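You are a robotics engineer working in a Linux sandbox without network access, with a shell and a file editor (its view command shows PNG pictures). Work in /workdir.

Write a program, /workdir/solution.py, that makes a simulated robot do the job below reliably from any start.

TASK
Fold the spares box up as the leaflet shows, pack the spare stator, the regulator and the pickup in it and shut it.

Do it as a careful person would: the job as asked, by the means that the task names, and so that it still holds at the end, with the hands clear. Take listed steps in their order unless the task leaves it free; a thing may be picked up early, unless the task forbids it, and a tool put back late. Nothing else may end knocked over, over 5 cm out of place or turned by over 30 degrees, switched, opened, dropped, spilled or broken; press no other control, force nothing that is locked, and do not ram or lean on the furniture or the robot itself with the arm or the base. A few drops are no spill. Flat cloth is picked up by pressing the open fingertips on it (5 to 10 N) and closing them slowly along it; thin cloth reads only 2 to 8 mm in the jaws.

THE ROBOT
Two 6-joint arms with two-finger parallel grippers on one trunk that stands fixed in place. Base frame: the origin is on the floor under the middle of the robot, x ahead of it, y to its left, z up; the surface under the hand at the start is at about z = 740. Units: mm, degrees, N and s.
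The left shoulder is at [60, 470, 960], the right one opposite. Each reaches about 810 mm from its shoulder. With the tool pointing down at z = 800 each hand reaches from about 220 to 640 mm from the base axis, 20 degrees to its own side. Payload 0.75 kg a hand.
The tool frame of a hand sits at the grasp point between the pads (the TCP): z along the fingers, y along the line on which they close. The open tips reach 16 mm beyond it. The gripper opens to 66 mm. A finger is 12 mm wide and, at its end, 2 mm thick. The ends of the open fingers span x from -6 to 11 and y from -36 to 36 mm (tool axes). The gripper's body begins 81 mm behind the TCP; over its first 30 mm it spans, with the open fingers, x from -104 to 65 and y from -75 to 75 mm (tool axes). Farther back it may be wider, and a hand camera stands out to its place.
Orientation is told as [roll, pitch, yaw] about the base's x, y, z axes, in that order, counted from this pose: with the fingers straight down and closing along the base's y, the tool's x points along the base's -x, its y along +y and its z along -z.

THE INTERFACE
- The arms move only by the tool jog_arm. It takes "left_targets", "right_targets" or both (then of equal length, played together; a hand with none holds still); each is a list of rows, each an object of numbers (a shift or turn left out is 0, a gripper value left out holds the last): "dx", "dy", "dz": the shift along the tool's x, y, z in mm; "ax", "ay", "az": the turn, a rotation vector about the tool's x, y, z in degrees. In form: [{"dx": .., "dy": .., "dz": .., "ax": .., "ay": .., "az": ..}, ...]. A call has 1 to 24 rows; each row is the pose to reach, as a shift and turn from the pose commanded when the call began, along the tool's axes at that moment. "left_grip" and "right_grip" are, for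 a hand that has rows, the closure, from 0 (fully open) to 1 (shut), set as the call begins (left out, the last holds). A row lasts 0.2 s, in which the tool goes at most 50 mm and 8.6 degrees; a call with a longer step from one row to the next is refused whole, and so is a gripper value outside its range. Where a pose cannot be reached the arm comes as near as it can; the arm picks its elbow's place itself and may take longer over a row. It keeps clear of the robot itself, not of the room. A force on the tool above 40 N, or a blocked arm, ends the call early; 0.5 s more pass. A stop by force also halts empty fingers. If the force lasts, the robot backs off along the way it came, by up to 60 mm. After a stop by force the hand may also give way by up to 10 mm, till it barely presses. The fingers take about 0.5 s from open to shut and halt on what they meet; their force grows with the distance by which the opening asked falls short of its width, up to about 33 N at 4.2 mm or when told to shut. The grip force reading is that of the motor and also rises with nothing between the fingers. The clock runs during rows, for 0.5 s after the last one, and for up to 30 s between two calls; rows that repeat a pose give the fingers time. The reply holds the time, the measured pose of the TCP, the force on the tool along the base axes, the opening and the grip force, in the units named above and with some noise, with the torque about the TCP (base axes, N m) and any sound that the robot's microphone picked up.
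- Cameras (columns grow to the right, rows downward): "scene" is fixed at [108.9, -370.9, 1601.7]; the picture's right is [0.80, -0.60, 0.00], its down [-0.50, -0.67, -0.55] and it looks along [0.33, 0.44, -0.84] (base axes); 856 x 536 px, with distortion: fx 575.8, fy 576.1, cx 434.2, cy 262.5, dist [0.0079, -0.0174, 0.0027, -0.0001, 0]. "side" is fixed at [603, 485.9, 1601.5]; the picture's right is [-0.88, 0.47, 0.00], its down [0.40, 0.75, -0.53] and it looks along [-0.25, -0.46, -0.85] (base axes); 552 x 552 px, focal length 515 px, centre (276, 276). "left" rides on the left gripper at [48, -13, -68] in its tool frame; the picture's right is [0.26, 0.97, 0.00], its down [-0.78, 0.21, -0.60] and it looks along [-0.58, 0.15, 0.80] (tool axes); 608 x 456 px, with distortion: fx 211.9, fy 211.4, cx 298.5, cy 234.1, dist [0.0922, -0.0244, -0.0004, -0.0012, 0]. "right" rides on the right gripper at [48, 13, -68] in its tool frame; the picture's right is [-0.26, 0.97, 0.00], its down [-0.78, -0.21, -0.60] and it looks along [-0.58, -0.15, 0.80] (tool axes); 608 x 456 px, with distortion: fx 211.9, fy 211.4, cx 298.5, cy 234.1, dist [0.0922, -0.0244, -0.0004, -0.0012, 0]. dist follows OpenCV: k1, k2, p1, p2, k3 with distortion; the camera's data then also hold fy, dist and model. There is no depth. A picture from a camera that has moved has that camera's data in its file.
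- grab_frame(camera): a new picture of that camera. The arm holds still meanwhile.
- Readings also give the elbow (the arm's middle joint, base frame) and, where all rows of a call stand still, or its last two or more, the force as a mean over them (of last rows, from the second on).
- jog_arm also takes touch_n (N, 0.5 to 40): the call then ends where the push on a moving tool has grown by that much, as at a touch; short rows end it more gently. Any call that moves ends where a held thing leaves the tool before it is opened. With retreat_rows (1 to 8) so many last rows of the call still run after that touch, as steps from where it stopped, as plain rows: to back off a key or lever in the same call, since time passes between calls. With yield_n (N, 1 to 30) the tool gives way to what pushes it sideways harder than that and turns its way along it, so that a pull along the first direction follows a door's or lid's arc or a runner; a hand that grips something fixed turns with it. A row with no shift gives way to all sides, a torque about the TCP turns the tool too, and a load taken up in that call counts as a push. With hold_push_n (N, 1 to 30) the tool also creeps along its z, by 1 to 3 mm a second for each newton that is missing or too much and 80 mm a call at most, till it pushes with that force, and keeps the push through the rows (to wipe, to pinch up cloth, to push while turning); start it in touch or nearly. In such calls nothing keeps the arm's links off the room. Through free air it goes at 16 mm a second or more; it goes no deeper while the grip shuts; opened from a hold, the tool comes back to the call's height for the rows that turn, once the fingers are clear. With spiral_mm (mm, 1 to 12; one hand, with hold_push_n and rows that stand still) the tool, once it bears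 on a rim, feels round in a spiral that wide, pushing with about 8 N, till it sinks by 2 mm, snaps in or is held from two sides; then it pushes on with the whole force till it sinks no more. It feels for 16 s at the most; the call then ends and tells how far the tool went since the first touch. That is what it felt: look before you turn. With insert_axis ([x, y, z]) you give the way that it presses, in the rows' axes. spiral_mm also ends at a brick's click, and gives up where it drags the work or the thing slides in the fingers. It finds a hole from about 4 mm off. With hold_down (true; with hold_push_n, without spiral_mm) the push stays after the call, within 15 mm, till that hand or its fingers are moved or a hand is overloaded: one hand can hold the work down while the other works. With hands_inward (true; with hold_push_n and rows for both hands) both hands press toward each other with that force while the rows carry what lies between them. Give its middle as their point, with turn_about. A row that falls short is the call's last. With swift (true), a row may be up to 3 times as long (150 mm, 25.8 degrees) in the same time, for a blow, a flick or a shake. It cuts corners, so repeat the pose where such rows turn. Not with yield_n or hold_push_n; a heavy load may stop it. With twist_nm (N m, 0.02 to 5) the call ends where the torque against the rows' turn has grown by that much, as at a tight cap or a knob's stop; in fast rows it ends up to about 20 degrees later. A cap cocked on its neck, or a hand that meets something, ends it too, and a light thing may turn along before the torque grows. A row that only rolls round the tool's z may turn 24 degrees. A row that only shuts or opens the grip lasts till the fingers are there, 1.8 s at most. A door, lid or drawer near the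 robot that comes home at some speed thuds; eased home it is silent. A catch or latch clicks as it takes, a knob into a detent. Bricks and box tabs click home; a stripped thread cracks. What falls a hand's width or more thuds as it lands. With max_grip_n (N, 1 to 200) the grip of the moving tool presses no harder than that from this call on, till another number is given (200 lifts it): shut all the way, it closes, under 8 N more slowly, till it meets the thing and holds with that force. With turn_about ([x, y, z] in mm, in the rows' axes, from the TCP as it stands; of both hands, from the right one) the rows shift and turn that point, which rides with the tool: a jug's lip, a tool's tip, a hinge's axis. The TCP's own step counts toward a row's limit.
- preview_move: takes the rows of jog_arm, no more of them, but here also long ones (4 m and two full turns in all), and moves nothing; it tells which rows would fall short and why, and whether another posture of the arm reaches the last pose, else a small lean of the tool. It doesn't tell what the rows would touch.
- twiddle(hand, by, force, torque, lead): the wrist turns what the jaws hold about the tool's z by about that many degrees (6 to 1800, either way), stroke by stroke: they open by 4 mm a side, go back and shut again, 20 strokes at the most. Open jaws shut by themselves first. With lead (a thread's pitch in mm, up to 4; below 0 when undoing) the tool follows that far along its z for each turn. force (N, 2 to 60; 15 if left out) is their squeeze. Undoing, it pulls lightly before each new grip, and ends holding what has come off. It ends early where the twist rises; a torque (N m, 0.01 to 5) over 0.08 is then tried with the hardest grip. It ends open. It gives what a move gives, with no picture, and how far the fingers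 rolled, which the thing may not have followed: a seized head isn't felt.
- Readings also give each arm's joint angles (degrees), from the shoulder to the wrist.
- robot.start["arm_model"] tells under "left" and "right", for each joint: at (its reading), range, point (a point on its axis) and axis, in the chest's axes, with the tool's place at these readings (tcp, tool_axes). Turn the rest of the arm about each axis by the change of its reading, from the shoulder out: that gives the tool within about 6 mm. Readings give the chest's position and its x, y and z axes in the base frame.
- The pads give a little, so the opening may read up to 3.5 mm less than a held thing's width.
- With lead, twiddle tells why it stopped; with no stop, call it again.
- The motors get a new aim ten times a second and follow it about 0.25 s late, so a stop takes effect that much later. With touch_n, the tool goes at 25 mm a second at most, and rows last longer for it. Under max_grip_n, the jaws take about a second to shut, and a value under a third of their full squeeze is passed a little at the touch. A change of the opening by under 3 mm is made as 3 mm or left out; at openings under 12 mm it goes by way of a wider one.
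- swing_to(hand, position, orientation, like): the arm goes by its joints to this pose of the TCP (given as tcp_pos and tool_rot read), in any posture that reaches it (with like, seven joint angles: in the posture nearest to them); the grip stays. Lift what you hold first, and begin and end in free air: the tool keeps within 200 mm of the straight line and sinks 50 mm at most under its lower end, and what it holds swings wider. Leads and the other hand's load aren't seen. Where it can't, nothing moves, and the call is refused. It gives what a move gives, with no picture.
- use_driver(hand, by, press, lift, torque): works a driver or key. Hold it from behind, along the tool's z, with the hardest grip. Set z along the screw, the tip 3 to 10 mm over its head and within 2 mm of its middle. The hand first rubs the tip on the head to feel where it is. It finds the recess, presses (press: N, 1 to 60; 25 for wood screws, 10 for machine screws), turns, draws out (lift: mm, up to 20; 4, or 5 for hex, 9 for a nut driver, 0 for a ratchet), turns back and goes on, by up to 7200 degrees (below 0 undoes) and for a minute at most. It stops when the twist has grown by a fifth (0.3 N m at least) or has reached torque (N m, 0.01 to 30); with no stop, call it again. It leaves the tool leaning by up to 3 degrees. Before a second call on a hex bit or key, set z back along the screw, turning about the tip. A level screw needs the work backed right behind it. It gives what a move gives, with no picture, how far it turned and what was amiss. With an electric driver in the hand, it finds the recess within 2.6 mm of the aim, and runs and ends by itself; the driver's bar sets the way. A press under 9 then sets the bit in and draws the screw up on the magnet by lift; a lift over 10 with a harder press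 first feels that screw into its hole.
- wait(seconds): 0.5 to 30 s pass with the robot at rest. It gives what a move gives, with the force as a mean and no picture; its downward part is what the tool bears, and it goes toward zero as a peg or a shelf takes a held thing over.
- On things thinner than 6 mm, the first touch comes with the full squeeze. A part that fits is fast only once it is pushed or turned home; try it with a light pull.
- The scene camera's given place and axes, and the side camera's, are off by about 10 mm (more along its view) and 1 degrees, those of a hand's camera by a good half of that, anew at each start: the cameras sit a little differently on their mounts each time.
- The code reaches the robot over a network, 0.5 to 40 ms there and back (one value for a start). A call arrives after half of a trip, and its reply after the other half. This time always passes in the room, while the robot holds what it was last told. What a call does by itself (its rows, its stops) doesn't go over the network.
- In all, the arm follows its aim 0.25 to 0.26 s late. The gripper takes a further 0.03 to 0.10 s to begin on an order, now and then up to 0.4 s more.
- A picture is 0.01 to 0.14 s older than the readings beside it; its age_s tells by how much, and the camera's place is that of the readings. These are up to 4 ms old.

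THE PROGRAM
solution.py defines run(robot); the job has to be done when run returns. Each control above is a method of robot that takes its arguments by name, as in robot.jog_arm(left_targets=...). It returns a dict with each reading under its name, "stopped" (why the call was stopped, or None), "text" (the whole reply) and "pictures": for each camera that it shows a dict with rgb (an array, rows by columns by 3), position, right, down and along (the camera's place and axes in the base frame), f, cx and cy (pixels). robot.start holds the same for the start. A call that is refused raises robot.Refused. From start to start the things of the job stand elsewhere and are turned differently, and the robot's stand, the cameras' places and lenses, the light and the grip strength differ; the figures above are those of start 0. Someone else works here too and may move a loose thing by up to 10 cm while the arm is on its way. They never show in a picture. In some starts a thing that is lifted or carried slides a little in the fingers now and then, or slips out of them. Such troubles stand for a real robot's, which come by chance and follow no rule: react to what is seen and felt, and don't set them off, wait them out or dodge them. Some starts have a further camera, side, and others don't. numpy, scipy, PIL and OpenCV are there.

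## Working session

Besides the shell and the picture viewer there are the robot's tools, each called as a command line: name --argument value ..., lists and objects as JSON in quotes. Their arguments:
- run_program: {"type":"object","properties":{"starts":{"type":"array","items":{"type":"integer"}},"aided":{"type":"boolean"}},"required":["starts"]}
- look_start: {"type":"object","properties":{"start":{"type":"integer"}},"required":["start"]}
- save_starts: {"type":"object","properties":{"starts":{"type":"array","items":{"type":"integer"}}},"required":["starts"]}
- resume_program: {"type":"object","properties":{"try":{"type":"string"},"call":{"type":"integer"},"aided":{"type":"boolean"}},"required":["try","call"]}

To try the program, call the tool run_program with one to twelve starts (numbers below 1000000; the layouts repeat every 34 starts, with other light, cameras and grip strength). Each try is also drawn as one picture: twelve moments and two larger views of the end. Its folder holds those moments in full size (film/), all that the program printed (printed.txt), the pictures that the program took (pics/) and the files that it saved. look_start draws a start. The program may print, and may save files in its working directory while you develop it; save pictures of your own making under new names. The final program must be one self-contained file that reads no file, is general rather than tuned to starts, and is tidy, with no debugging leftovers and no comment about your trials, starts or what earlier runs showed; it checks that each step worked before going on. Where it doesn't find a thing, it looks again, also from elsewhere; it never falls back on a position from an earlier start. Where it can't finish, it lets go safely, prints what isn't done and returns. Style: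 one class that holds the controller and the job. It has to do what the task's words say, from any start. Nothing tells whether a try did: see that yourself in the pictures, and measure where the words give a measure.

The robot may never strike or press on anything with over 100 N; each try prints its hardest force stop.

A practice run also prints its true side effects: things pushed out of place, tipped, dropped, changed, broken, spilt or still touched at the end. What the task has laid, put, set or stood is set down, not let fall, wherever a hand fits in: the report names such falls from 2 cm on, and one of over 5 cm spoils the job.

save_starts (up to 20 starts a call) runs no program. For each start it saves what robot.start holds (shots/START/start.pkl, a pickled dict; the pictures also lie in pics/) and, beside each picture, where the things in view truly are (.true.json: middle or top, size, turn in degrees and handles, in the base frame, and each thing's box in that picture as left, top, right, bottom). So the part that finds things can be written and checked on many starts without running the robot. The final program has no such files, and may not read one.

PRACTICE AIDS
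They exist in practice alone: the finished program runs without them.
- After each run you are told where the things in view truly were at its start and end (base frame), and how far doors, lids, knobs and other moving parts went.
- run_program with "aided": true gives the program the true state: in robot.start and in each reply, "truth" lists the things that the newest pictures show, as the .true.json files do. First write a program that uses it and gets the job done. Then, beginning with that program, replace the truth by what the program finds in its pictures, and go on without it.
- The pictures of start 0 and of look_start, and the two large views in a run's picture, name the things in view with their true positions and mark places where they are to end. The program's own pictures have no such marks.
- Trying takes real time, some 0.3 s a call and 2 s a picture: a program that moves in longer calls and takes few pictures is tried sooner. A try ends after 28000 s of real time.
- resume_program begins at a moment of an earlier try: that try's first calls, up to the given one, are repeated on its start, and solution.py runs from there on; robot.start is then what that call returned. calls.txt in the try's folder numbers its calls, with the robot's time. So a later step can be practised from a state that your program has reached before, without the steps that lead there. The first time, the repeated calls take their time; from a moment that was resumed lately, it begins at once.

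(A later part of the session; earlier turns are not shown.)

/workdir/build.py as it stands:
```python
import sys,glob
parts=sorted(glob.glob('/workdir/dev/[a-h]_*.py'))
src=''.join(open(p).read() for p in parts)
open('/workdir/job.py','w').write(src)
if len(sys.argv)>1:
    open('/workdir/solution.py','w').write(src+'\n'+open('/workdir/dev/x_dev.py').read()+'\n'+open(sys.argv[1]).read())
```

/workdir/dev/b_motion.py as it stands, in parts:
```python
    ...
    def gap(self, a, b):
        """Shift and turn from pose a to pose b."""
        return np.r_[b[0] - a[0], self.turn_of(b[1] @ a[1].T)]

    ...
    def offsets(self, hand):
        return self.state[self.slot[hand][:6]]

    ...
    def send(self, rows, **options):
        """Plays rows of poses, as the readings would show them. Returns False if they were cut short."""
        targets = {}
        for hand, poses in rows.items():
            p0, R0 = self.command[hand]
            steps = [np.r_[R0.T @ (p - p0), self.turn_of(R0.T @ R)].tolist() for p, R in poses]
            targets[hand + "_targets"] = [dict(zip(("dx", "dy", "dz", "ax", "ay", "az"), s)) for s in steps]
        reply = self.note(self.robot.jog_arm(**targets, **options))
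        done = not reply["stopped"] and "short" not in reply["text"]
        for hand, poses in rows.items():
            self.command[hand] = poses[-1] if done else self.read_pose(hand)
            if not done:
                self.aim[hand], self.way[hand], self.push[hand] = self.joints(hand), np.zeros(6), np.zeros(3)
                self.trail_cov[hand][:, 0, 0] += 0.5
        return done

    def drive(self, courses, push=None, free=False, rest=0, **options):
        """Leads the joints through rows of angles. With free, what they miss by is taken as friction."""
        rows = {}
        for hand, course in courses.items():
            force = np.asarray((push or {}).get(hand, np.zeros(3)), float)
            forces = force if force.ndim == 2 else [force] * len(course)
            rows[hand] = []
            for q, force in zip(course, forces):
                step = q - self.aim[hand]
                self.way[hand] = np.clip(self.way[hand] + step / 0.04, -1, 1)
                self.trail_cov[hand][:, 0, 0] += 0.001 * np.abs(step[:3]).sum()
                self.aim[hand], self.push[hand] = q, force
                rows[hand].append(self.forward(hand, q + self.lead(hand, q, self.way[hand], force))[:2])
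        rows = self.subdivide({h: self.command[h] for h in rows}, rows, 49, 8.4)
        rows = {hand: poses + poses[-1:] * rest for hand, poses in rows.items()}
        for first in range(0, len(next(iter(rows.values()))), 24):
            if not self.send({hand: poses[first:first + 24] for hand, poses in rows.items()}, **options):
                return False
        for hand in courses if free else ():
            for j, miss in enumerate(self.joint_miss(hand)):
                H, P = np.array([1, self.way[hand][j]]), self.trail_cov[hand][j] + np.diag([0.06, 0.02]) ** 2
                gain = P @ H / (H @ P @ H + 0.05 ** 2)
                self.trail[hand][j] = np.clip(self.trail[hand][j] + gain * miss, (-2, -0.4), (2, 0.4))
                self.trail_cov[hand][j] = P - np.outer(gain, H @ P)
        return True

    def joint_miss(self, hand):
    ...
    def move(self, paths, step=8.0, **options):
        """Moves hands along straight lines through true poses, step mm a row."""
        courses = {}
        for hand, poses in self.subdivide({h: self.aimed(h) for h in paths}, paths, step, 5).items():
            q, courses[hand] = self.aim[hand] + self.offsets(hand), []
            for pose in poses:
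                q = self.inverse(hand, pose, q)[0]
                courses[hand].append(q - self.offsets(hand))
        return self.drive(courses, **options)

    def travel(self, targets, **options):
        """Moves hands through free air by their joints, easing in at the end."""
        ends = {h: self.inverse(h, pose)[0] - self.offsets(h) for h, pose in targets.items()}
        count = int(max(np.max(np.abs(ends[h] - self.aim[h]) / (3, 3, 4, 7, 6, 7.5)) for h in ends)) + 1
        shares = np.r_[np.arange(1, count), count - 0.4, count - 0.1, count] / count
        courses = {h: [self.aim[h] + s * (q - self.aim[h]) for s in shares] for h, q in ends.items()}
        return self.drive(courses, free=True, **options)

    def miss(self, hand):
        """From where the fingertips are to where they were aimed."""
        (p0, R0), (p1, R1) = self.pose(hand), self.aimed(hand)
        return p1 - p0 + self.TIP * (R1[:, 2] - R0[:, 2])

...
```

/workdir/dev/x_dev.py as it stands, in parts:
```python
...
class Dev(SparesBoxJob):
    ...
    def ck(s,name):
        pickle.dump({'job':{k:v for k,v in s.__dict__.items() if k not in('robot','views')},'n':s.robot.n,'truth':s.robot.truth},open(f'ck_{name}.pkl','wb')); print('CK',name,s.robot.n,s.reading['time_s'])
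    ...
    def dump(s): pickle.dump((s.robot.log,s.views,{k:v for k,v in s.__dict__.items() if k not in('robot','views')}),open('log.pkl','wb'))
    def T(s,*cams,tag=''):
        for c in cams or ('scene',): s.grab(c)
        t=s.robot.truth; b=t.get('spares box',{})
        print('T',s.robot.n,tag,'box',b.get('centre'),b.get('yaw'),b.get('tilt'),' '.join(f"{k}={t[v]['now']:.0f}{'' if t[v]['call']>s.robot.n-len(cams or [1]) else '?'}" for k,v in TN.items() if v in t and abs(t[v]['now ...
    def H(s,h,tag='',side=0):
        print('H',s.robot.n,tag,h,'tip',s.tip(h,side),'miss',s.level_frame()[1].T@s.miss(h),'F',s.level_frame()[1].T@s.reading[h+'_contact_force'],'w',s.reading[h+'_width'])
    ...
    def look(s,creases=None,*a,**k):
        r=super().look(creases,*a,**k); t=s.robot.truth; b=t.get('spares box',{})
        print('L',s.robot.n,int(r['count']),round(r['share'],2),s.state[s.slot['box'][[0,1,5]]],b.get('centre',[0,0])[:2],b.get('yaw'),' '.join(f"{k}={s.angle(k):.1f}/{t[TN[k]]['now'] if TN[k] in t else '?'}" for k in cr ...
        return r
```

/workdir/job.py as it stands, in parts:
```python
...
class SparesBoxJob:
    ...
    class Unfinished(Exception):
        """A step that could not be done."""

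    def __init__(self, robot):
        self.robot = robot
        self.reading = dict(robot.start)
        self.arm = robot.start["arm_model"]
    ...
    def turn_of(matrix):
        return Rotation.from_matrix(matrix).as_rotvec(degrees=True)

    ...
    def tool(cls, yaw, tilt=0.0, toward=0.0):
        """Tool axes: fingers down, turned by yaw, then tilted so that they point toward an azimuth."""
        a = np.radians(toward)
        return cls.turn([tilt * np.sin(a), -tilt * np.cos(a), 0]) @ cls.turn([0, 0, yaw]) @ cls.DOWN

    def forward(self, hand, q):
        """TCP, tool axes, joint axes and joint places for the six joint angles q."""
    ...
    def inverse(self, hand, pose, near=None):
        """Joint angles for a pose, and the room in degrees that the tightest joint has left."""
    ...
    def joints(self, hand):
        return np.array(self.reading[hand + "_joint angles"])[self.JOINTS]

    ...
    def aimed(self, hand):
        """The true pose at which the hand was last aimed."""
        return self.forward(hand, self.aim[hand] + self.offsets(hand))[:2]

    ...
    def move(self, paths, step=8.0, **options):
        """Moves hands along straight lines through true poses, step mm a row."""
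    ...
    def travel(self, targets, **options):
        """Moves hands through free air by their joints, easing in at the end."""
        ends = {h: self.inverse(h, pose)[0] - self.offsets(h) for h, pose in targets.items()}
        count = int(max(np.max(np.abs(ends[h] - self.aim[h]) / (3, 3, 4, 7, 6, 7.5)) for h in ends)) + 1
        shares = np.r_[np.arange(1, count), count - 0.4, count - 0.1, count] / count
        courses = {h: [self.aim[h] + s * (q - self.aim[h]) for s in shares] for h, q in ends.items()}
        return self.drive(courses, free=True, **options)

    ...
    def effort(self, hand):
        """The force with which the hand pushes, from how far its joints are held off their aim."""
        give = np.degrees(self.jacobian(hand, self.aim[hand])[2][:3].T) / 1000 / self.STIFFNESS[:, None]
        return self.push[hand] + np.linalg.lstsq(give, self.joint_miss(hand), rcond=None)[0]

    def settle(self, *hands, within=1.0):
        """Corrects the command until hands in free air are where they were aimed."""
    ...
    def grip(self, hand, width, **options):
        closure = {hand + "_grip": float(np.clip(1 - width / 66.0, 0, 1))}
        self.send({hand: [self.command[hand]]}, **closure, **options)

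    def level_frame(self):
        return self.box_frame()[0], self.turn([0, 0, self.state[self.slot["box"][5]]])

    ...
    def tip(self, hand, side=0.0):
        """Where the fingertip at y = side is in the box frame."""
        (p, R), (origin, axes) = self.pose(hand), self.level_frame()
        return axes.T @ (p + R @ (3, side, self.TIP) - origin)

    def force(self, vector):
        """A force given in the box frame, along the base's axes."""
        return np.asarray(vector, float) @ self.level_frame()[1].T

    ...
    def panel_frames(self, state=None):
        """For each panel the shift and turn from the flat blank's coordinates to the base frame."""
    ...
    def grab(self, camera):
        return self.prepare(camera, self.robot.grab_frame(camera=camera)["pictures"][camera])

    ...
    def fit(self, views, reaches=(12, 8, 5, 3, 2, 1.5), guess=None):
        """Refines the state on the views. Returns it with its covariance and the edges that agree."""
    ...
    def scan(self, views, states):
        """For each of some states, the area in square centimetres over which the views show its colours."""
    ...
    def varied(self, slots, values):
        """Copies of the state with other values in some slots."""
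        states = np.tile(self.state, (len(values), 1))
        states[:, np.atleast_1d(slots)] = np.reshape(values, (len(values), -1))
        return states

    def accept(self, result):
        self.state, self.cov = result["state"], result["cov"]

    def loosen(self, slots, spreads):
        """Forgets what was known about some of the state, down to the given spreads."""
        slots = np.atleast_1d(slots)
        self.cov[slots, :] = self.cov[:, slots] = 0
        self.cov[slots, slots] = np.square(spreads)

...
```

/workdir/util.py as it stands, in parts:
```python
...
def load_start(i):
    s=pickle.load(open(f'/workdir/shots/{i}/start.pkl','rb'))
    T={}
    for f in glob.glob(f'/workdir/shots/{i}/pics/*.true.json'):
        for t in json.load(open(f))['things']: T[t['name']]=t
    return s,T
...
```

```bash
cd /workdir && cat > dev/d_fold.py <<'E'

    # ------------------------------------------------------------------ handling the card

    def angle(self, crease):
        return self.state[self.slot[crease]]

    def place(self):
        """The box's x, y and yaw on the table."""
        return self.state[self.slot["box"][[0, 1, 5]]]

    def look(self, creases=None, cameras=None, shifted=(4, 4, 2)):
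        """Measures the box's place and the given creases, each within its range of angles."""
        views = [self.grab(camera) for camera in cameras or (*self.HANDS, *self.fixed_cameras)]
        self.loosen(self.slot["box"][[0, 1, 5]], shifted)
        creases = creases or {}
        for crease in list(creases) * min(len(creases), 2):
            angles = np.arange(creases[crease][0], creases[crease][1] + 1, 3.0)
            scores = self.scan(views, self.varied(self.slot[crease], angles))
            self.state[self.slot[crease]] = angles[np.argmax(scores - 0.003 * np.abs(angles - self.angle(crease)))]
            self.loosen(self.slot[crease], 4)
        result = self.fit(views, (20, 12, 8, 5, 3, 2, 1.5))
        self.accept(result)
        return result

    def touch_down(self, hand, point, R, side=0.0, force=3.0):
        """Sets a fingertip down on a point of the box frame. Returns the height at which it reads there."""
        point = np.array(point, float)
        self.move({hand: [self.at(point + (0, 0, 12), R, side)]}, free=True)
        self.settle(hand, within=1.5)
        for depth in (0, 4, 8):
            self.move({hand: [self.at(point - (0, 0, depth), R, side)]}, step=4, push={hand: (0, 0, -force)})
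            if self.effort(hand)[2] < -0.6 * force:
                return self.tip(hand, side)[2]
        raise self.Setback("the fingertip met nothing")

    def bear(self, hand, down, across=(0, 0)):
        """Sets the force with which a hand presses where it stands, across being in the box frame."""
        (p, R), aimed = self.pose(hand), self.aimed(hand)[1]
        pose = p + self.TIP * (R[:, 2] - aimed[:, 2]), aimed
        self.move({hand: [pose] * 2}, push={hand: self.force((*across, -down))})

    def hold(self, hand, u, v, tilt=28.0, force=12.0):
        """Presses the card onto the table with both fingertips."""
        way = 1 if hand == "right" else -1
        R = self.tool(90 * way, tilt, 90 * way)
        self.travel({hand: self.at((u, v, 70), R)})
        self.touch_down(hand, (u, v, self.CARD + 2), R)
        self.bear(hand, force)

    def let_go(self, hand, height=70):
        """Lifts a hand straight off the card."""
        p, R = self.pose(hand)
        self.move({hand: [(p + (0, 0, 5), R)]})
        self.move({hand: [(p + (0, 0, height), R)]}, step=25)

    def drag(self, hand, goal):
        """Slides the box under the hand that holds it down, to an x, y and yaw on the table."""
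        box = self.slot["box"][[0, 1, 5]]
        self.bear(hand, 7)
        (p, R), start = self.pose(hand), self.place()
        arm, aim = np.r_[p[:2] - start[:2], 0], np.array(goal, float)
        for _ in range(3):
            miss = goal - self.place()
            if np.linalg.norm(miss[:2]) < 4 and abs(miss[2]) < 1.5:
                break
            path, count = [], int(abs(miss[2]) / 10) + 1
            for share in np.arange(1, count + 1) / count:
                place = aim - (1 - share) * miss
                turn = self.turn([0, 0, place[2] - start[2]])
                path.append((np.r_[place[:2], p[2]] + turn @ arm, turn @ R))
            self.move({hand: path}, push={hand: (0, 0, -7)})
            now = self.pose(hand)
            turned = self.turn_of(now[1] @ path[-1][1].T)[2] + aim[2] - start[2]
            self.state[box] = (*(now[0] - self.turn([0, 0, turned]) @ arm)[:2], start[2] + turned)
            aim += np.clip(goal - self.place(), (-20, -20, -6), (20, 20, 6))
        self.bear(hand, 7)

    def flap_frame(self, hinge, outward):
        """For a flap: a function from (distance, lift, angle) to the box frame, and its outward direction."""
        out = self.turn([0, 0, outward])[:, 0]

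        def point(distance, lift, angle):
            c, s = np.cos(np.radians(angle)), np.sin(np.radians(angle))
            return np.r_[hinge, 1.5] + (distance * c - lift * s) * out + (0, 0, distance * s + lift * c)

        return point, out

    def start_flap(self, hand, hinge, outward, length, R, force=10.0, top=40.0):
        """Presses a fingertip against the edge of a flat flap and lifts it, so that it stays ajar."""
        point, out = self.flap_frame(hinge, outward)
        side = 33.0 * np.sign(R[:, 1] @ out)
        landing = point(length + 7, -1.5, 0)
        self.travel({hand: self.at(landing + (0, 0, 60), R, side)})
        table = self.touch_down(hand, landing, R, side)
        bias = np.array([0, 0, table])
        edge = self.at(point(length, -1.5, 0) + bias, R, side)
        self.move({hand: [edge]}, step=2, push={hand: self.force(-5 * out + (0, 0, -5))})
        self.move({hand: [edge] * 2}, push={hand: self.force(-force * out + (0, 0, -4))})
        self.H(hand, 'edge', side)
        angles = np.linspace(0, top, 17)
        pushes = [self.force(force * (point(0, 0, a) - point(1, 0, a))) for a in angles]
        self.move({hand: [self.at(point(length, -1.5, a) + bias, R, side) for a in angles]}, step=50,
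                  push={hand: np.array(pushes)})
        self.H(hand, 'top', side); self.T(hand)
        self.move({hand: [self.at(point(length + 8, 0, top) + (0, 0, 15), R, side),
                          self.at(landing + (0, 0, max(50, point(length, 0, top)[2])), R, side)]})
        return table

    def raise_flap(self, hand, hinge, outward, length, R, ajar, table, over):
        """Gets a fingertip under a flap that stands ajar and folds it over to the given angle."""
        point, out = self.flap_frame(hinge, outward)
        side = 33.0 * np.sign(R[:, 1] @ out)
        bias = np.array([0, 0, table])
        under = min(14.0, point(length, -1.5, ajar)[2] - 1)

        def pose(a):
            if a > 90:
                return self.at(point(length - 18, -2, a) + bias, R, side)
            depth = np.interp(a, (30, 75), (under, 18))
            return self.at(point(length, -1.5, a) + depth * R[:, 2] / -R[2, 2] + bias, R, side)

        start = pose(ajar)
        self.move({hand: [(start[0] + self.force(10 * out), start[1])]}, free=True)
        self.settle(hand)
        self.move({hand: [start] * 2}, step=3, push={hand: self.force(-4 * out)})
        self.H(hand, 'under', side)
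        reached = min(70, over)
        angles = np.linspace(ajar, reached, 12)
        self.move({hand: [pose(a) for a in angles]}, step=50,
                  push={hand: np.array([self.force(-np.interp(a, (25, 60), (4, 2)) * out) for a in angles])})
        self.H(hand, '70', side); self.T(hand)
        for a in np.linspace(reached, over, int((over - reached) / 25) + 2)[1:]:
            normal = self.force(point(0, 1, a) - point(0, 0, a))
            self.move({hand: [pose(b) for b in np.linspace(reached, a, 5)[1:]]}, push={hand: 3 * normal})
            reached = a
        self.H(hand, f'{a} {self.effort(hand)}', side); self.T(hand)
        back = max(over - 95, over / 2)
        self.move({hand: [pose(b) for b in np.linspace(over, back, 8)[1:]]
                   + [self.at(point(length + 25, -12, back) + bias, R, side)]})

    def panel_point(self, panel, point, **angles):
        """Where a point of the flat blank is in the box frame, with some creases at other angles."""
        state = self.state.copy()
        for crease, angle in angles.items():
            state[self.slot[crease]] = angle
        (p, R), (origin, axes) = self.panel_frames(state)[panel], self.level_frame()
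        return axes.T @ (p + R @ np.r_[point, self.CARD / 2] - origin)

    def fold_ear(self, hand, ear, over):
        """Takes an ear by its upper edge and swings it in."""
        s, end = 1 if ear[-1] == "+" else -1, 1 if ear.startswith("back") else -1
        side, spot = "side" + ear[-1], (134 * s, 115 * end)
        base = 90 if s * end < 0 else -90
        base = base - 180 * end * (s < 0) if 0 else base

        def pose(angle, lean, above=0.0):
            point = self.panel_point(ear, spot, **{ear: angle, side: lean})
            return self.at(point + (0, 0, above), self.tool(s * end * (angle - 90)))

        start, lean = self.angle(ear), self.angle(side)
        self.grip(hand, 36)
        self.travel({hand: pose(start, lean, 50)})
        self.move({hand: [pose(start, lean)]}, free=True)
        self.settle(hand)
        self.grip(hand, 0)
        self.H(hand, 'gripped')
        self.move({hand: [pose(a, 84) for a in np.linspace(start, over, 23)]}, step=20)
        self.H(hand, f'{over} {self.turn_of(self.aimed(hand)[1] @ self.pose(hand)[1].T)}'); self.T(hand)
        self.move({hand: [pose(a, 80) for a in np.linspace(over, over - 75, 8)]}, step=20)
        self.grip(hand, 36)
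        self.move({hand: [pose(over - 75, 80, 50)]}, step=20)
E
sed -i '/base = /d' dev/d_fold.py
python3 - <<'E'
s=open('/workdir/dev/a_head.py').read()
s=s.replace('''        """A step that could not be done."""
''','''        """A step that could not be done."""

    class Setback(Exception):
        """A try at a step that went wrong."""
''')
open('/workdir/dev/a_head.py','w').write(s)
E
python3 build.py
cat > t14.py <<'E'
import numpy as np,util
from job import SparesBoxJob as J
class R: pass
r=R(); r.start=util.load_start(5)[0]; j=J(r)
def at(x,y,yaw=0): j.state[j.slot['box'][[0,1,5]]]=(x,y,yaw)
def m(h,p,R,side=0): 
    q,mg=j.inverse(h,j.at(p,R,side)); return round(mg)
lean=lambda a:j.turn([-a,0,0])
if __name__=='__main__':
  for y in (0,20,40,60):
    for x in (330,345,360,375,400,430,460):
        at(x,y); o=[]
        o.append(('far',m('left',(155,25,0),lean(18)@j.tool(90,7,180),-33),m('right',(-30,5,3),j.tool(90,28,90))))
        o.append(('near',m('left',(-155,25,0),lean(18)@j.tool(90,7,0),33),m('right',(30,5,3),j.tool(90,28,90))))
        for h,e in (('left',1),('right',-1)):
            for s in (1,-1):
                o.append((h[0]+'+-'[s<0],min(m(h,(s*(96.5+38*np.cos(np.radians(l))-42*np.sin(np.radians(a))),e*(73+42*np.cos(np.radians(a))),37),j.tool(s*e*(a-90))) for a,l in ((0,68),(45,84),(90,84),(135,84),(175,84)))))
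        print(x,y,o)
E
python3 t14.py
```

```text
330 0 [('far', 12, 30), ('near', 9, 25), ('l+', 14), ('l-', 19), ('r+', 14), ('r-', 19)]
345 0 [('far', 9, 29), ('near', 13, 24), ('l+', 9), ('l-', 21), ('r+', 9), ('r-', 21)]
360 0 [('far', 5, 28), ('near', 16, 22), ('l+', 4), ('l-', 23), ('r+', 4), ('r-', 23)]
375 0 [('far', 0, 26), ('near', 20, 21), ('l+', -1), ('l-', 25), ('r+', -1), ('r-', 25)]
400 0 [('far', -10, 24), ('near', 25, 17), ('l+', -10), ('l-', 27), ('r+', -10), ('r-', 27)]
430 0 [('far', -21, 21), ('near', 30, 13), ('l+', -21), ('l-', 24), ('r+', -21), ('r-', 24)]
460 0 [('far', -33, 17), ('near', 31, 8), ('l+', -32), ('l-', 21), ('r+', -32), ('r-', 21)]
330 20 [('far', 15, 28), ('near', 10, 23), ('l+', 18), ('l-', 21), ('r+', 6), ('r-', 18)]
345 20 [('far', 12, 27), ('near', 14, 21), ('l+', 15), ('l-', 23), ('r+', 1), ('r-', 20)]
360 20 [('far', 9, 25), ('near', 19, 20), ('l+', 11), ('l-', 25), ('r+', -4), ('r-', 22)]
375 20 [('far', 5, 24), ('near', 22, 18), ('l+', 6), ('l-', 27), ('r+', -9), ('r-', 24)]
400 20 [('far', -5, 22), ('near', 28, 15), ('l+', -3), ('l-', 30), ('r+', -17), ('r-', 24)]
430 20 [('far', -15, 18), ('near', 34, 10), ('l+', -14), ('l-', 27), ('r+', -28), ('r-', 21)]
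460 20 [('far', -28, 15), ('near', 33, 4), ('l+', -26), ('l-', 24), ('r+', -39), ('r-', 17)]
330 40 [('far', 17, 25), ('near', 12, 20), ('l+', 21), ('l-', 22), ('r+', -2), ('r-', 17)]
345 40 [('far', 15, 24), ('near', 17, 19), ('l+', 19), ('l-', 24), ('r+', -7), ('r-', 19)]
360 40 [('far', 12, 23), ('near', 21, 17), ('l+', 16), ('l-', 26), ('r+', -11), ('r-', 21)]
375 40 [('far', 9, 22), ('near', 26, 15), ('l+', 13), ('l-', 28), ('r+', -16), ('r-', 23)]
400 40 [('far', 2, 19), ('near', 32, 11), ('l+', 4), ('l-', 31), ('r+', -25), ('r-', 21)]
430 40 [('far', -10, 16), ('near', 37, 6), ('l+', -8), ('l-', 30), ('r+', -35), ('r-', 17)]
460 40 [('far', -22, 11), ('near', 35, -3), ('l+', -19), ('l-', 27), ('r+', -46), ('r-', 11)]
330 60 [('far', 20, 23), ('near', 14, 17), ('l+', 24), ('l-', 24), ('r+', -10), ('r-', 16)]
345 60 [('far', 17, 21), ('near', 20, 15), ('l+', 22), ('l-', 26), ('r+', -15), ('r-', 18)]
360 60 [('far', 15, 20), ('near', 25, 14), ('l+', 20), ('l-', 28), ('r+', -19), ('r-', 20)]
375 60 [('far', 12, 19), ('near', 30, 12), ('l+', 17), ('l-', 30), ('r+', -24), ('r-', 20)]
400 60 [('far', 6, 16), ('near', 36, 8), ('l+', 10), ('l-', 33), ('r+', -32), ('r-', 17)]
430 60 [('far', -10, 12), ('near', 39, 1), ('l+', -1), ('l-', 33), ('r+', -42), ('r-', 11)]
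460 60 [('far', -17, 8), ('near', 37, -11), ('l+', -13), ('l-', 30), ('r+', -53), ('r-', 3)]
```

```bash
cd /workdir && cat > dev/e6.py <<'E'
def run(robot):
    j=Dev(robot,'/workdir/runs/017_start5/ck_side+.pkl')
    try:
        j.let_go('right'); j.hold('right',30,5)
        j.shift('right',(400,30,0))
        s=-1; name='side-'; R=j.turn([-18,0,0])@j.tool(90,7,0)
        j.bear('right',22,(4*s,0)); j.H('right','bear')
        z=j.start_flap('left',(96.5*s,25),90-90*s,51.2,R); print('table',z)
        j.bear('right',18,(2*s,0))
        j.look({name:(0,30)})
        j.raise_flap('left',(96.5*s,25),90-90*s,51.2,R,j.angle(name),z,155)
        j.move({'left':[j.at((60*s,60,120),j.tool(90))]})
        j.look({name:(0,90)}); j.ck(name)
        j.let_go('right'); j.hold('right',0,-130)
        j.look()
        j.fold_ear('left','back ear-',175); j.look({'back ear-':(0,120),'side-':(50,95)})
        j.shift('right',(332,15,0))
        j.fold_ear('left','back ear+',175); j.look({'back ear+':(0,120),'side+':(50,95)})
        j.ck('back')
        j.let_go('right'); j.travel({'right':j.at((0,-150,130),j.tool(0))})
        j.hold('left',0,150); j.look()
        j.fold_ear('right','front ear+',155); j.look({'front ear+':(0,120),'side+':(50,95)})
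        j.shift('left',(375,25,0))
        j.fold_ear('right','front ear-',155); j.look({'front ear-':(0,120),'side-':(50,95)})
        j.ck('ears')
    finally: j.dump()
E
cat >> dev/d_fold.py <<'E'

    def shift(self, hand, goal):
        """Drags the box until the pictures show it at the goal."""
        for _ in range(3):
            miss = goal - self.place()
            if np.linalg.norm(miss[:2]) < 9 and abs(miss[2]) < 4:
                break
            self.drag(hand, np.array(goal, float))
            self.look(shifted=(10, 10, 8))
        self.bear(hand, 12)
E
python3 - <<'E'
s=open('/workdir/dev/x_dev.py').read()
s=s.replace("{k}={s.angle(k):.1f}/","{k}={s.angle(k):.0f}/")
open('/workdir/dev/x_dev.py','w').write(s)
E
python3 build.py dev/e6.py; cat runs/017_start5/calls.txt | head -3
```

```text
1 1.0 s swing_to
2 1.8 s swing_to
3 5.6 s jog_arm
```

resume_program --try "017_start5" --call 68 --aided true

```text
start 5: the program crashed; ended at 147 s after 52 calls; force stops 3, the hardest at 40 N; side effects: none; picture: runs/019_start5/film.png
truly, at the start (base frame, mm): spares box middle [319.0, 71.0, 741.0], turned 8.0 degrees; spare stator middle [540.0, -284.0, 753.0], turned 108.0 degrees; spares box inside top [318.0, 73.0, 743.0], turned 8.0 degrees; regulator middle [420.0, -217.0, 751.0], turned -24.0 degrees; pickup middle [379.0, -342.0, 750.0], turned 74.0 degrees; spares box inner wall middle [340.0, -87.0, 741.0], turned to -0.0 degrees (shut 90.0, open 0.0); spares box front wall middle [332.0, -31.0, 741.0], turned to -0.0 degrees (shut 90.0, open 0.0); spares box wall top middle [336.0, -59.0, 741.0], turned to -0.0 degrees (shut 90.0, open 0.0); spares box left front ear middle [211.0, -47.0, 741.0], turned to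 -0.0 degrees (shut 90.0, open 0.0); spares box left side middle [198.0, 55.0, 741.0], turned to -0.0 degrees (shut 90.0, open 0.0); spares box back wall middle [305.0, 172.0, 741.0], turned to -0.0 degrees (shut 90.0, open 0.0); spares box right front ear middle [453.0, -15.0, 741.0], turned to -0.0 degrees (shut 90.0, open 0.0); spares box right side middle [440.0, 87.0, 741.0], turned to 0.0 degrees (shut 90.0, open 0.0); spares box left back ear middle [184.0, 156.0, 741.0], turned to 0.0 degrees (shut 90.0, open 0.0); spares box right back ear middle [426.0, 188.0, 741.0], turned to 0.0 degrees (shut 90.0, open 0.0); spares box lid middle [292.0, 268.0, 741.0], turned to 0.0 degrees (shut 90.0, open 0.0)
truly, at the end (base frame, mm): spares box middle [375.0, 36.0, 742.0], turned 6.0 degrees; spare stator middle [540.0, -284.0, 753.0], turned 108.0 degrees; spares box inside top [375.0, 38.0, 743.0], turned 6.0 degrees; regulator middle [420.0, -217.0, 751.0], turned -24.0 degrees; pickup middle [379.0, -342.0, 750.0], turned 74.0 degrees; spares box left side middle [254.0, 23.0, 741.0], turned to -0.0 degrees (shut 90.0, open 0.0); spares box left back ear middle [243.0, 125.0, 742.0], turned to 1.3 degrees (shut 90.0, open 0.0); spares box right side middle [482.0, 47.0, 765.0], turned to 65.9 degrees (shut 90.0, open 0.0); spares box front wall middle [386.0, -66.0, 742.0], turned to 0.1 degrees (shut 90.0, open 0.0); spares box right front ear middle [492.0, -55.0, 765.0], turned to 0.0 degrees (shut 90.0, open 0.0); spares box wall top middle [389.0, -94.0, 742.0], turned to -0.0 degrees (shut 90.0, open 0.0); spares box back wall middle [365.0, 138.0, 742.0], turned to 0.0 degrees (shut 90.0, open 0.0); spares box inner wall middle [392.0, -123.0, 742.0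], turned to -0.0 degrees (shut 90.0, open 0.0); spares box left front ear middle [265.0, -79.0, 742.0], turned to 0.4 degrees (shut 90.0, open 0.0); spares box right back ear middle [471.0, 148.0, 765.0], turned to 0.0 degrees (shut 90.0, open 0.0); spares box left lid wing middle [243.0, 226.0, 742.0], turned to 0.1 degrees (shut 90.0, open 0.0)
truly, parts that move: spares box inner wall turns from 90 (shut) to 0 (open) degrees: -0 at the start, -0 to -0 on the way, -0 at the end; spares box front wall turns from 90 (shut) to 0 (open) degrees: -0 at the start, -0 to 0.3 on the way, 0.1 at the end; spares box wall top turns from 90 (shut) to 0 (open) degrees: -0 at the start, -0 to -0 on the way, -0 at the end; spares box left front ear turns from 90 (shut) to 0 (open) degrees: -0 at the start, -0 to 0.4 on the way, 0.4 at the end; spares box left side turns from 90 (shut) to 0 (open) degrees: -0 at the start, -0.2 to 0.4 on the way, -0 at the end; spares box back wall turns from 90 (shut) to 0 (open) degrees: -0 at the start, -0 to 0.5 on the way, 0 at the end; spares box right front ear turns from 90 (shut) to 0 (open) degrees: -0 at the start, -0 to -0 on the way, 0 at the end; spares box right side turns from 90 (shut) to 0 (open) degrees: 0 at the start, 0 to 67 on the way, 65.9 at the end
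   # 80 ['stops so far: 1, the hardest at 40 N', 'stopped in row 4 (right hand): the force on the tool passed its limit at 40 N (the readings are from after the stop) (hand on the other arm); the commanded pose is now th']
   # 81 ['stops so far: 2, the hardest at 40 N', 'stopped in row 3 (right hand): the force on the tool passed its limit at 40 N (the readings are from after the stop); the commanded pose is now the measured one']
L 89 683 0.79 [389.9  38.6   6.3] [386.0, 41.0] 7.0 
L 98 675 0.79 [383.9  33.8   5.8] [380.0, 37.0] 6.0 
L 107 674 0.79 [385.4  36.2   5.5] [381.0, 39.0] 6.0 
H 109 bear right tip [ 34.  -30.2   6.3] miss [4.  0.1 0.4] F [16.8  6.4 29.6] w 63.4
   # 117 ['stops so far: 3, the hardest at 40 N', "stopped in row 1 (left hand): the force on the tool passed its limit at 40 N (the readings are from after the stop) (hand on the robot's body); the commanded pose is now "]
   # 118 ["left hand out of reach, approached as far as the arm can: row 1 (row 1: the arm would meet the robot's body; short by 17.0 mm and 1.0 degrees)", 'stops so far: 3, the hardest at 40 N']
   # 119 ["left hand out of reach, approached as far as the arm can: row 1 (row 1: the arm would meet the robot's body; short by 30.0 mm and 3.0 degrees)", 'stops so far: 3, the hardest at 40 N']
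   # 120 ["left hand out of reach, approached as far as the arm can: row 1 (row 1: the arm would meet the robot's body; short by 32.0 mm and 3.0 degrees)", 'stops so far: 3, the hardest at 40 N']
Traceback (most recent call last):
  File "solution.py", line 881, in run
    z=j.start_flap('left',(96.5*s,25),90-90*s,51.2,R); print('table',z)
  File "solution.py", line 722, in start_flap
    table = self.touch_down(hand, landing, R, side)
  File "solution.py", line 662, in touch_down
    raise self.Setback("the fingertip met nothing")
<run_path>.SparesBoxJob.Setback: the fingertip met nothing
```

```bash
cd /workdir && python3 - <<'E'
s=open('dev/b_motion.py').read()
s=s.replace('''        """Plays rows of poses, as the readings would show them. Returns False if they were cut short."""''','''        """Plays rows of poses, as the readings would show them."""''')
s=s.replace('''                self.trail_cov[hand][:, 0, 0] += 0.5
        return done
''','''                self.trail_cov[hand][:, 0, 0] += 0.5
        if not done:
            raise self.Setback(reply["stopped"] or "a pose was out of reach")
''')
s=s.replace('''            if not self.send({hand: poses[first:first + 24] for hand, poses in rows.items()}, **options):
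                return False
''','''            self.send({hand: poses[first:first + 24] for hand, poses in rows.items()}, **options)
''')
s=s.replace('''                self.trail_cov[hand][j] = P - np.outer(gain, H @ P)
        return True
''','''                self.trail_cov[hand][j] = P - np.outer(gain, H @ P)
''')
s=s.replace("        return self.drive(courses, **options)","        self.drive(courses, **options)")
s=s.replace("        return self.drive(courses, free=True, **options)","        self.drive(courses, free=True, **options)")
s=s.replace('''    def miss(self, hand):''','''    def rise(self, hand, height):
        """Lifts a hand straight up till its fingertips are that far over the table."""
        p, R = self.pose(hand)
        lift = self.TABLE + height - p[2] - self.TIP * R[2, 2]
        if lift > 5:
            self.move({hand: [(p + (0, 0, 5), R), (p + (0, 0, lift), R)]}, step=25)

    def park(self, hand, R=None):
        """Takes a hand out of the other's way, and there turns it about to suit the tool axes R."""
        self.rise(hand, 90)
        spot = np.array([350.0, 300.0 if hand == "left" else -300.0, self.TABLE + 190])
        for axes in (self.aimed(hand)[1], R):
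            if axes is not None:
                self.travel({hand: (spot, self.tool(np.degrees(np.arctan2(-axes[0, 1], axes[1, 1]))))})

    def approach(self, hand, pose, height=90):
        """Brings a hand to a pose from straight above."""
        lift = max(0, self.TABLE + height - pose[0][2] - self.TIP * pose[1][2, 2])
        above = pose[0] + (0, 0, lift), pose[1]
        if np.linalg.norm(self.gap(self.aimed(hand), above)[3:]) > 100:
            self.park(hand, pose[1])
        self.rise(hand, height)
        self.travel({hand: above})
        if lift:
            self.move({hand: [pose]}, step=20, free=True)

    def miss(self, hand):''')
open('dev/b_motion.py','w').write(s)
s=open('dev/d_fold.py').read()
s=s.replace('''        self.travel({hand: self.at((u, v, 70), R)})
        self.touch_down''','''        self.park(self.other(hand))
        self.approach(hand, self.at((u, v, 60), R))
        self.touch_down''')
s=s.replace('''    def let_go(self, hand, height=70):
        """Lifts a hand straight off the card."""
        p, R = self.pose(hand)
        self.move({hand: [(p + (0, 0, 5), R)]})
        self.move({hand: [(p + (0, 0, height), R)]}, step=25)

''','')
s=s.replace('''        self.travel({hand: self.at(landing + (0, 0, 60), R, side)})
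''','''        self.approach(hand, self.at(landing + (0, 0, 50), R, side))
        self.look(cameras=self.HANDS)
''')
s=s.replace('''        self.travel({hand: pose(start, lean, 50)})
''','''        self.approach(hand, pose(start, lean, 50))
        self.look({ear: (start - 15, start + 15), side: (lean - 12, lean + 12)}, self.HANDS)
        start, lean = self.angle(ear), self.angle(side)
''')
s=s.replace('''    def place(self):''','''    def other(self, hand):
        return self.HANDS[hand == "left"]

    def place(self):''')
s=s.replace('''            self.look(shifted=(10, 10, 8))''','''            print('dragged', self.place())
            self.look(shifted=(10, 10, 8))''')
open('dev/d_fold.py','w').write(s)
s=open('dev/x_dev.py').read()
s+='''
    def shape(s,h,q):
        p,R,_,pts=s.forward(h,q); w=s.reading[h+'_width']/2
        B=[((-37,-75,-100),(15,75,-73)),((45,-25,-110),(65,25,-72)),((-104,-30,-140),(-60,30,-93)),((-60,-35,-165),(50,35,-100)),((-28,-30,-225),(28,30,-165))]
        for g in (1,-1):
            for (x0,x1,y0,y1,z0,z1) in ((-6,10,0,7,2,16),(-15,16,0,15,-18,2),(-25,20,2,26,-45,-18),(-30,20,4,36,-73,-45)):
                a,b=sorted((g*(w+y0),g*(w+y1))); B.append(((x0,a,z0),(x1,b,z1)))
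        B=np.array(B,float); t=np.stack(np.meshgrid(*[np.linspace(0,1,4)]*3),-1).reshape(-1,3)
        P=(B[:,0,None]+t*(B[:,1]-B[:,0])[:,None]).reshape(-1,3)@R.T+p
        return p,R,B,P,pts
    def clear(s,courses):
        out={}
        n=len(next(iter(courses.values())))
        for k in sorted({*range(0,n,2),n-1}):
            S={h:s.shape(h,(courses[h][k] if h in courses else s.joints(h))+s.offsets(h)) for h in s.HANDS}
            for h in s.HANDS:
                p,R,B,P,pts=S[h]; L=(S[s.other(h)][3]-p)@R
                d=np.maximum(B[:,0,None]-L,L-B[:,1,None]); d=np.where(d.max(2)>0,np.linalg.norm(np.maximum(d,0),axis=2),d.max(2))
                out['hands']=min(out.get('hands',999),d.min())
                if h in courses:
                    out['plat']=min(out.get('plat',999),np.maximum(P[:,0]-179,P[:,2]-848).min())
                    body=P[:320]; out['table']=min(out.get('table',999),body[:,2].min()-740-10)
                    for nme,(fp,fR) in s.panel_frames().items():
                        F=s.faces[nme]; out['card']=min(out.get('card',999),(((body-fp)@fR)@F[:,:3].T-F[:,3]).max(1).min())
                    out['joint']=min(out.get('joint',999),3*np.min(np.minimum(courses[h][k]-s.links[h]['limits'][:,0],s.links[h]['limits'][:,1]-courses[h][k])))
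        return {k:round(v) for k,v in out.items() if v<10}
    def drive(s,courses,*a,**k):
        c=s.clear(courses)
        if c: print('   !',s.robot.n+1,list(courses),c)
        return super().drive(courses,*a,**k)
'''
open('dev/x_dev.py','w').write(s)
E
cat > dev/e6.py <<'E'
def run(robot):
    j=Dev(robot,'/workdir/runs/017_start5/ck_side+.pkl')
    try:
        j.hold('right',30,5)
        j.shift('right',(408,30,-4))
        s=-1; name='side-'; R=j.turn([-18,0,0])@j.tool(90,7,0)
        j.bear('right',22,(4*s,0)); j.H('right','bear')
        z=j.start_flap('left',(96.5*s,25),90-90*s,51.2,R); print('table',z)
        j.bear('right',18,(2*s,0))
        j.look({name:(0,30)})
        j.raise_flap('left',(96.5*s,25),90-90*s,51.2,R,j.angle(name),z,155)
        j.rise('left',90)
        j.look({name:(0,90)}); j.ck(name)
        j.hold('right',0,-130)
        j.fold_ear('left','back ear-',175); j.look({'back ear-':(0,120),'side-':(50,95)})
        j.park('left'); j.shift('right',(332,15,0))
        j.fold_ear('left','back ear+',175); j.look({'back ear+':(0,120),'side+':(50,95)})
        j.ck('back')
        j.hold('left',0,150)
        j.fold_ear('right','front ear+',155); j.look({'front ear+':(0,120),'side+':(50,95)})
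        j.park('right'); j.shift('left',(375,25,0))
        j.fold_ear('right','front ear-',155); j.look({'front ear-':(0,120),'side-':(50,95)})
        j.ck('ears')
    finally: j.dump()
E
python3 build.py dev/e6.py
```

```text
(no output)
```

resume_program --try "017_start5" --call 68 --aided true

```text
start 5: the program ran to its end; ended at 358 s after 210 calls; force stops 0; side effects: kit box lid is still touched; picture: runs/020_start5/film.png
truly, at the start (base frame, mm): spares box middle [319.0, 71.0, 741.0], turned 8.0 degrees; spare stator middle [540.0, -284.0, 753.0], turned 108.0 degrees; spares box inside top [318.0, 73.0, 743.0], turned 8.0 degrees; regulator middle [420.0, -217.0, 751.0], turned -24.0 degrees; pickup middle [379.0, -342.0, 750.0], turned 74.0 degrees; spares box inner wall middle [340.0, -87.0, 741.0], turned to -0.0 degrees (shut 90.0, open 0.0); spares box front wall middle [332.0, -31.0, 741.0], turned to -0.0 degrees (shut 90.0, open 0.0); spares box wall top middle [336.0, -59.0, 741.0], turned to -0.0 degrees (shut 90.0, open 0.0); spares box left front ear middle [211.0, -47.0, 741.0], turned to -0.0 degrees (shut 90.0, open 0.0); spares box left side middle [198.0, 55.0, 741.0], turned to -0.0 degrees (shut 90.0, open 0.0); spares box back wall middle [305.0, 172.0, 741.0], turned to -0.0 degrees (shut 90.0, open 0.0); spares box right front ear middle [453.0, -15.0, 741.0], turned to -0.0 degrees (shut 90.0, open 0.0); spares box right side middle [440.0, 87.0, 741.0], turned to 0.0 degrees (shut 90.0, open 0.0); spares box left back ear middle [184.0, 156.0, 741.0], turned to 0.0 degrees (shut 90.0, open 0.0); spares box right back ear middle [426.0, 188.0, 741.0], turned to 0.0 degrees (shut 90.0,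 open 0.0); spares box lid middle [292.0, 268.0, 741.0], turned to 0.0 degrees (shut 90.0, open 0.0)
truly, at the end (base frame, mm): spares box middle [362.0, 25.0, 742.0], turned -2.0 degrees; spare stator middle [540.0, -284.0, 753.0], turned 108.0 degrees; spares box inside top [362.0, 27.0, 744.0], turned -2.0 degrees; regulator middle [420.0, -217.0, 751.0], turned -24.0 degrees; pickup middle [379.0, -342.0, 750.0], turned 74.0 degrees; spares box lid middle [368.0, 225.0, 741.0], turned to 1.0 degrees (shut 90.0, open 0.0); spares box back wall middle [365.0, 128.0, 742.0], turned to -1.2 degrees (shut 90.0, open 0.0); spares box left front ear middle [282.0, -50.0, 775.0], turned to 80.5 degrees (shut 90.0, open 0.0); spares box left back ear middle [287.0, 101.0, 776.0], turned to 89.3 degrees (shut 90.0, open 0.0); spares box right back ear middle [445.0, 96.0, 777.0], turned to 89.2 degrees (shut 90.0, open 0.0); spares box left lid wing middle [257.0, 231.0, 742.0], turned to 0.6 degrees (shut 90.0, open 0.0); spares box right lid wing middle [480.0, 224.0, 742.0], turned to 0.5 degrees (shut 90.0, open 0.0); spares box front wall middle [359.0, -77.0, 742.0], turned to 0.1 degrees (shut 90.0, open 0.0); spares box left side middle [258.0, 29.0, 766.0], turned to 71.4 degrees (shut 90.0, open 0.0); spares box wall top middle [358.0, -106.0, 742.0], turned to -0.0 degrees (shut 90.0, open 0.0); spares box lid flap middle [371.0, 317.0, 742.0], turned to 0.4 degrees (shut 90.0, open 0.0)
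truly, parts that move: spares box inner wall turns from 90 (shut) to 0 (open) degrees: -0 at the start, -0 to 1.6 on the way, 0.1 at the end; spares box front wall turns from 90 (shut) to 0 (open) degrees: -0 at the start, -1.8 to 0.3 on the way, 0.1 at the end; spares box wall top turns from 90 (shut) to 0 (open) degrees: -0 at the start, -0.2 to 1 on the way, -0 at the end; spares box left front ear turns from 90 (shut) to 0 (open) degrees: -0 at the start, -7.2 to 155.5 on the way, 80.5 at the end; spares box left side turns from 90 (shut) to 0 (open) degrees: -0 at the start, -0 to 139 on the way, 71.4 at the end; spares box back wall turns from 90 (shut) to 0 (open) degrees: -0 at the start, -1.8 to 0.4 on the way, -1.2 at the end; spares box right front ear turns from 90 (shut) to 0 (open) degrees: -0 at the start, -4.9 to 155 on the way, 79.8 at the end; spares box right side turns from 90 (shut) to 0 (open) degrees: 0 at the start, 0 to 89.8 on the way, 67.1 at the end
 155.0 [ 4.4 -3.  -8.9] left tip [-71.4  23.3  25.3] miss [ 3.9  2.  -4.9] F [-7.5  6.  12.9] w 65.9
T 138  box [396.0, 23.0, 741.0] 4.0 0 side-=139 side+=66 front ear-=-7 back ear-=-7
L 144 636 0.77 [400.7  20.8   3.8] [396.0, 23.0] 4.0 side-=72/70.9
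CK side- 144 172.2
L 160 154 0.74 [397.8  17.2   3.7] [394.0, 20.0] 4.0 back ear-=-1/-0.5 side-=71/70.8
H 166 gripped left tip [-103.1  113.9   39.4] miss [-6.4  1.  -2.7] F [ 2.5 -1.8 -0.3] w 2.4
H 168 175 [ 0.3  0.2 -2.2] left tip [-89.4  34.1  40.4] miss [-7.4 -2.5 -1.2] F [ 4.4 -4.1 -1.3] w 3.8
T 169  box [393.0, 20.0, 742.0] 5.0 0 side-=87 side+=66 back ear-=164 front=-2 inner=1
L 176 708 0.75 [396.8  17.6   4.2] [393.0, 20.0] 5.0 back ear-=89/89.8 side-=72/71.1
dragged [331.3  14.3   0. ]
L 185 673 0.75 [342.5  11.7  -3.2] [339.0, 13.0] -3.0 
dragged [334.2  13.6  -0.1]
L 192 675 0.74 [341.5  10.2  -3.3] [338.0, 12.0] -3.0 
dragged [333.   14.5   0.3]
L 200 662 0.73 [338.1  12.9  -1.8] [335.0, 14.0] -1.0 
L 206 169 0.57 [338.1  13.   -1.8] [335.0, 14.0] -1.0 back ear+=0/0.0 side+=66/65.7
H 213 gripped left tip [111.1 113.8  35.8] miss [0.6 1.1 0. ] F [-2.   2.   4.5] w 5.1
H 215 175 [-0.8 -0.8  1.6] left tip [91.2 32.8 39. ] miss [ 5.3 -1.3  0.1] F [-9.6 11.   5.6] w 4.3
T 216  box [335.0, 14.0, 741.0] -1.0 0 side-=71 side+=83 back ear-=90 back ear+=164
L 223 640 0.7 [339.5  12.1  -2.3] [336.0, 14.0] -2.0 back ear+=89/89.6 side+=67/67.2
CK back 223 270.0
L 237 211 0.91 [342.1   7.9  -2.1] [339.0, 10.0] -2.0 front ear+=0/0.0 side+=68/67.1
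H 239 gripped right tip [ 110.5 -115.3   35. ] miss [0.4 0.2 1.2] F [0.5 2.4 6. ] w 5.0
H 241 155 [ 0.1 -0.3 -0.4] right tip [ 80.  -34.4  39.2] miss [ 2.8 -0.7  1.5] F [-1.8 -1.1  0.5] w 1.9
T 242  box [340.0, 10.0, 742.0] -1.0 0 side-=71? side+=88 front ear+=155 back ear-=90 back ear+=90
L 249 670 0.74 [343.6   8.8  -1.7] [341.0, 11.0] -1.0 front ear+=81/79.8 side+=67/67.4
dragged [372.6  22.4  -0.7]
L 258 743 0.81 [370.3  22.4  -1.4] [367.0, 24.0] -1.0 
L 264 167 0.82 [369.3  23.9  -1.5] [367.0, 25.0] -1.0 front ear-=-1/-0.5 side-=71/70.4
H 268 gripped right tip [-106.2 -112.6   38. ] miss [-2.9 -2.1 -1.2] F [2.5 3.2 0.7] w 2.1
H 270 155 [ 0.  -0.1 -0.2] right tip [-85.1 -34.6  39.3] miss [ 2.3 -0.8  1.4] F [-1.9 -1.2 -0.8] w 2.1
T 271  box [362.0, 25.0, 743.0] -2.0 0 side-=89 side+=67? front ear-=156 front ear+=80? back ear-=89 back ear+=89 back=-2 lid=2 wing-=1
L 278 698 0.72 [365.3  23.2  -2.5] [362.0, 25.0] -2.0 front ear-=57/80.5 side-=73/71.4
CK ears 278 357.8
```

```bash
cd /workdir && head -c -1900 runs/020_start5/printed.txt | cut -c1-200; ls runs/020_start5/pics | tail -5
```

```text
dragged [407.2  30.9  -4.2]
L 87 136 0.16 [402.3  39.2   0.4] [393.0, 43.0] 6.0 
dragged [406.8  31.8  -3.6]
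L 96 321 0.4 [400.   32.6   4.2] [395.0, 35.0] 6.0 
dragged [404.1  33.1  -3.5]
L 105 587 0.72 [401.6  31.4   5.2] [397.0, 34.0] 6.0 
H 107 bear right tip [ 32.6 -32.3   4.5] miss [4.  2.2 0.5] F [ 8.7  5.8 20.3] w 65.3
   ! 109 ['left'] {'plat': 9}
L 111 207 0.91 [396.8  27.8   5.1] [393.0, 30.0] 6.0 
   ! 112 ['left'] {'plat': -1}
   ! 113 ['left'] {'plat': -1}
   ! 114 ['left'] {'plat': -1}
   ! 115 ['left'] {'plat': -1}
   ! 116 ['left'] {'plat': -1}
   ! 117 ['left'] {'plat': 1}
   ! 118 ['left'] {'plat': 6}
H 118 edge left tip [-146.7   27.7    3.6] miss [-1.2 -2.2 -1.2] F [-14.3   3.5   0.3] w 65.9
   ! 119 ['left'] {'plat': 6}
H 119 top left tip [-139.1   30.3   25.9] miss [ 2.1 -4.8  9.9] F [-9.  -2.3 -3.1] w 65.9
T 120  box [396.0, 28.0, 741.0] 4.0 0 side-=26 side+=66
   ! 121 ['left'] {'plat': 9}
table 3.0168836270834163
L 126 677 0.76 [397.4  23.8   3.3] [393.0, 26.0] 4.0 side-=7/6.7
   ! 127 ['left'] {'plat': 0}
   ! 128 ['left'] {'plat': 1}
   ! 129 ['left'] {'plat': 1}
   ! 130 ['left'] {'plat': 1}
   ! 131 ['left'] {'plat': 3}
H 131 under left tip [-147.3   26.2    3. ] miss [ 0.3 -2.6  0.9] F [-7.4  5.1  2.3] w 65.9
H 132 70 left tip [-133.2   20.5   31.6] miss [19.6  0.3  4.2] F [-11.7   6.9   3.7] w 65.9
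T 133  box [396.0, 23.0, 741.0] 4.0 0 side-=41 side+=66
   ! 137 ['left'] {'hands': 8}
H 137 155.0 [ 4.4 -3.  -8.9] left tip [-71.4  23.3  25.3] miss [ 3.9  2.  -4.9] F [-7.5  6.  12.9] w 65.9
T 138  box [396.0, 23.0, 741.0] 4.0 0 side-=139 side+=66 front ear-=-7 back ear-=-7
L 144 636 0.77 [400.7  20.8   3.8] [396.0, 23.0] 4.0 side-=72/70.9
CK side- 144 172.2
L 160 154 0.74 [397.8  17.2   3.7] [394.0, 20.0] 4.0 back ear-=-1/-0.5 side-=71/70.8
H 166 gripped left tip [-103.1  113.9   39.4] miss [-6.4  1.  -2.7] F [ 2.5 -1.8 -0.3] w 2.4
H 168 175 [ 0.3  0.2 -2.2] left tip [-89.4  34.1  40.4] miss [-7.4 -2.5 -1.2] F [ 4.4 -4.1 -1.3] w 3.8
T 169  box [393.0, 20.0, 742.0] 5.0 0 side-=87 s
308_right.png
309_scene.json
309_scene.png
310_side.json
310_side.png
```

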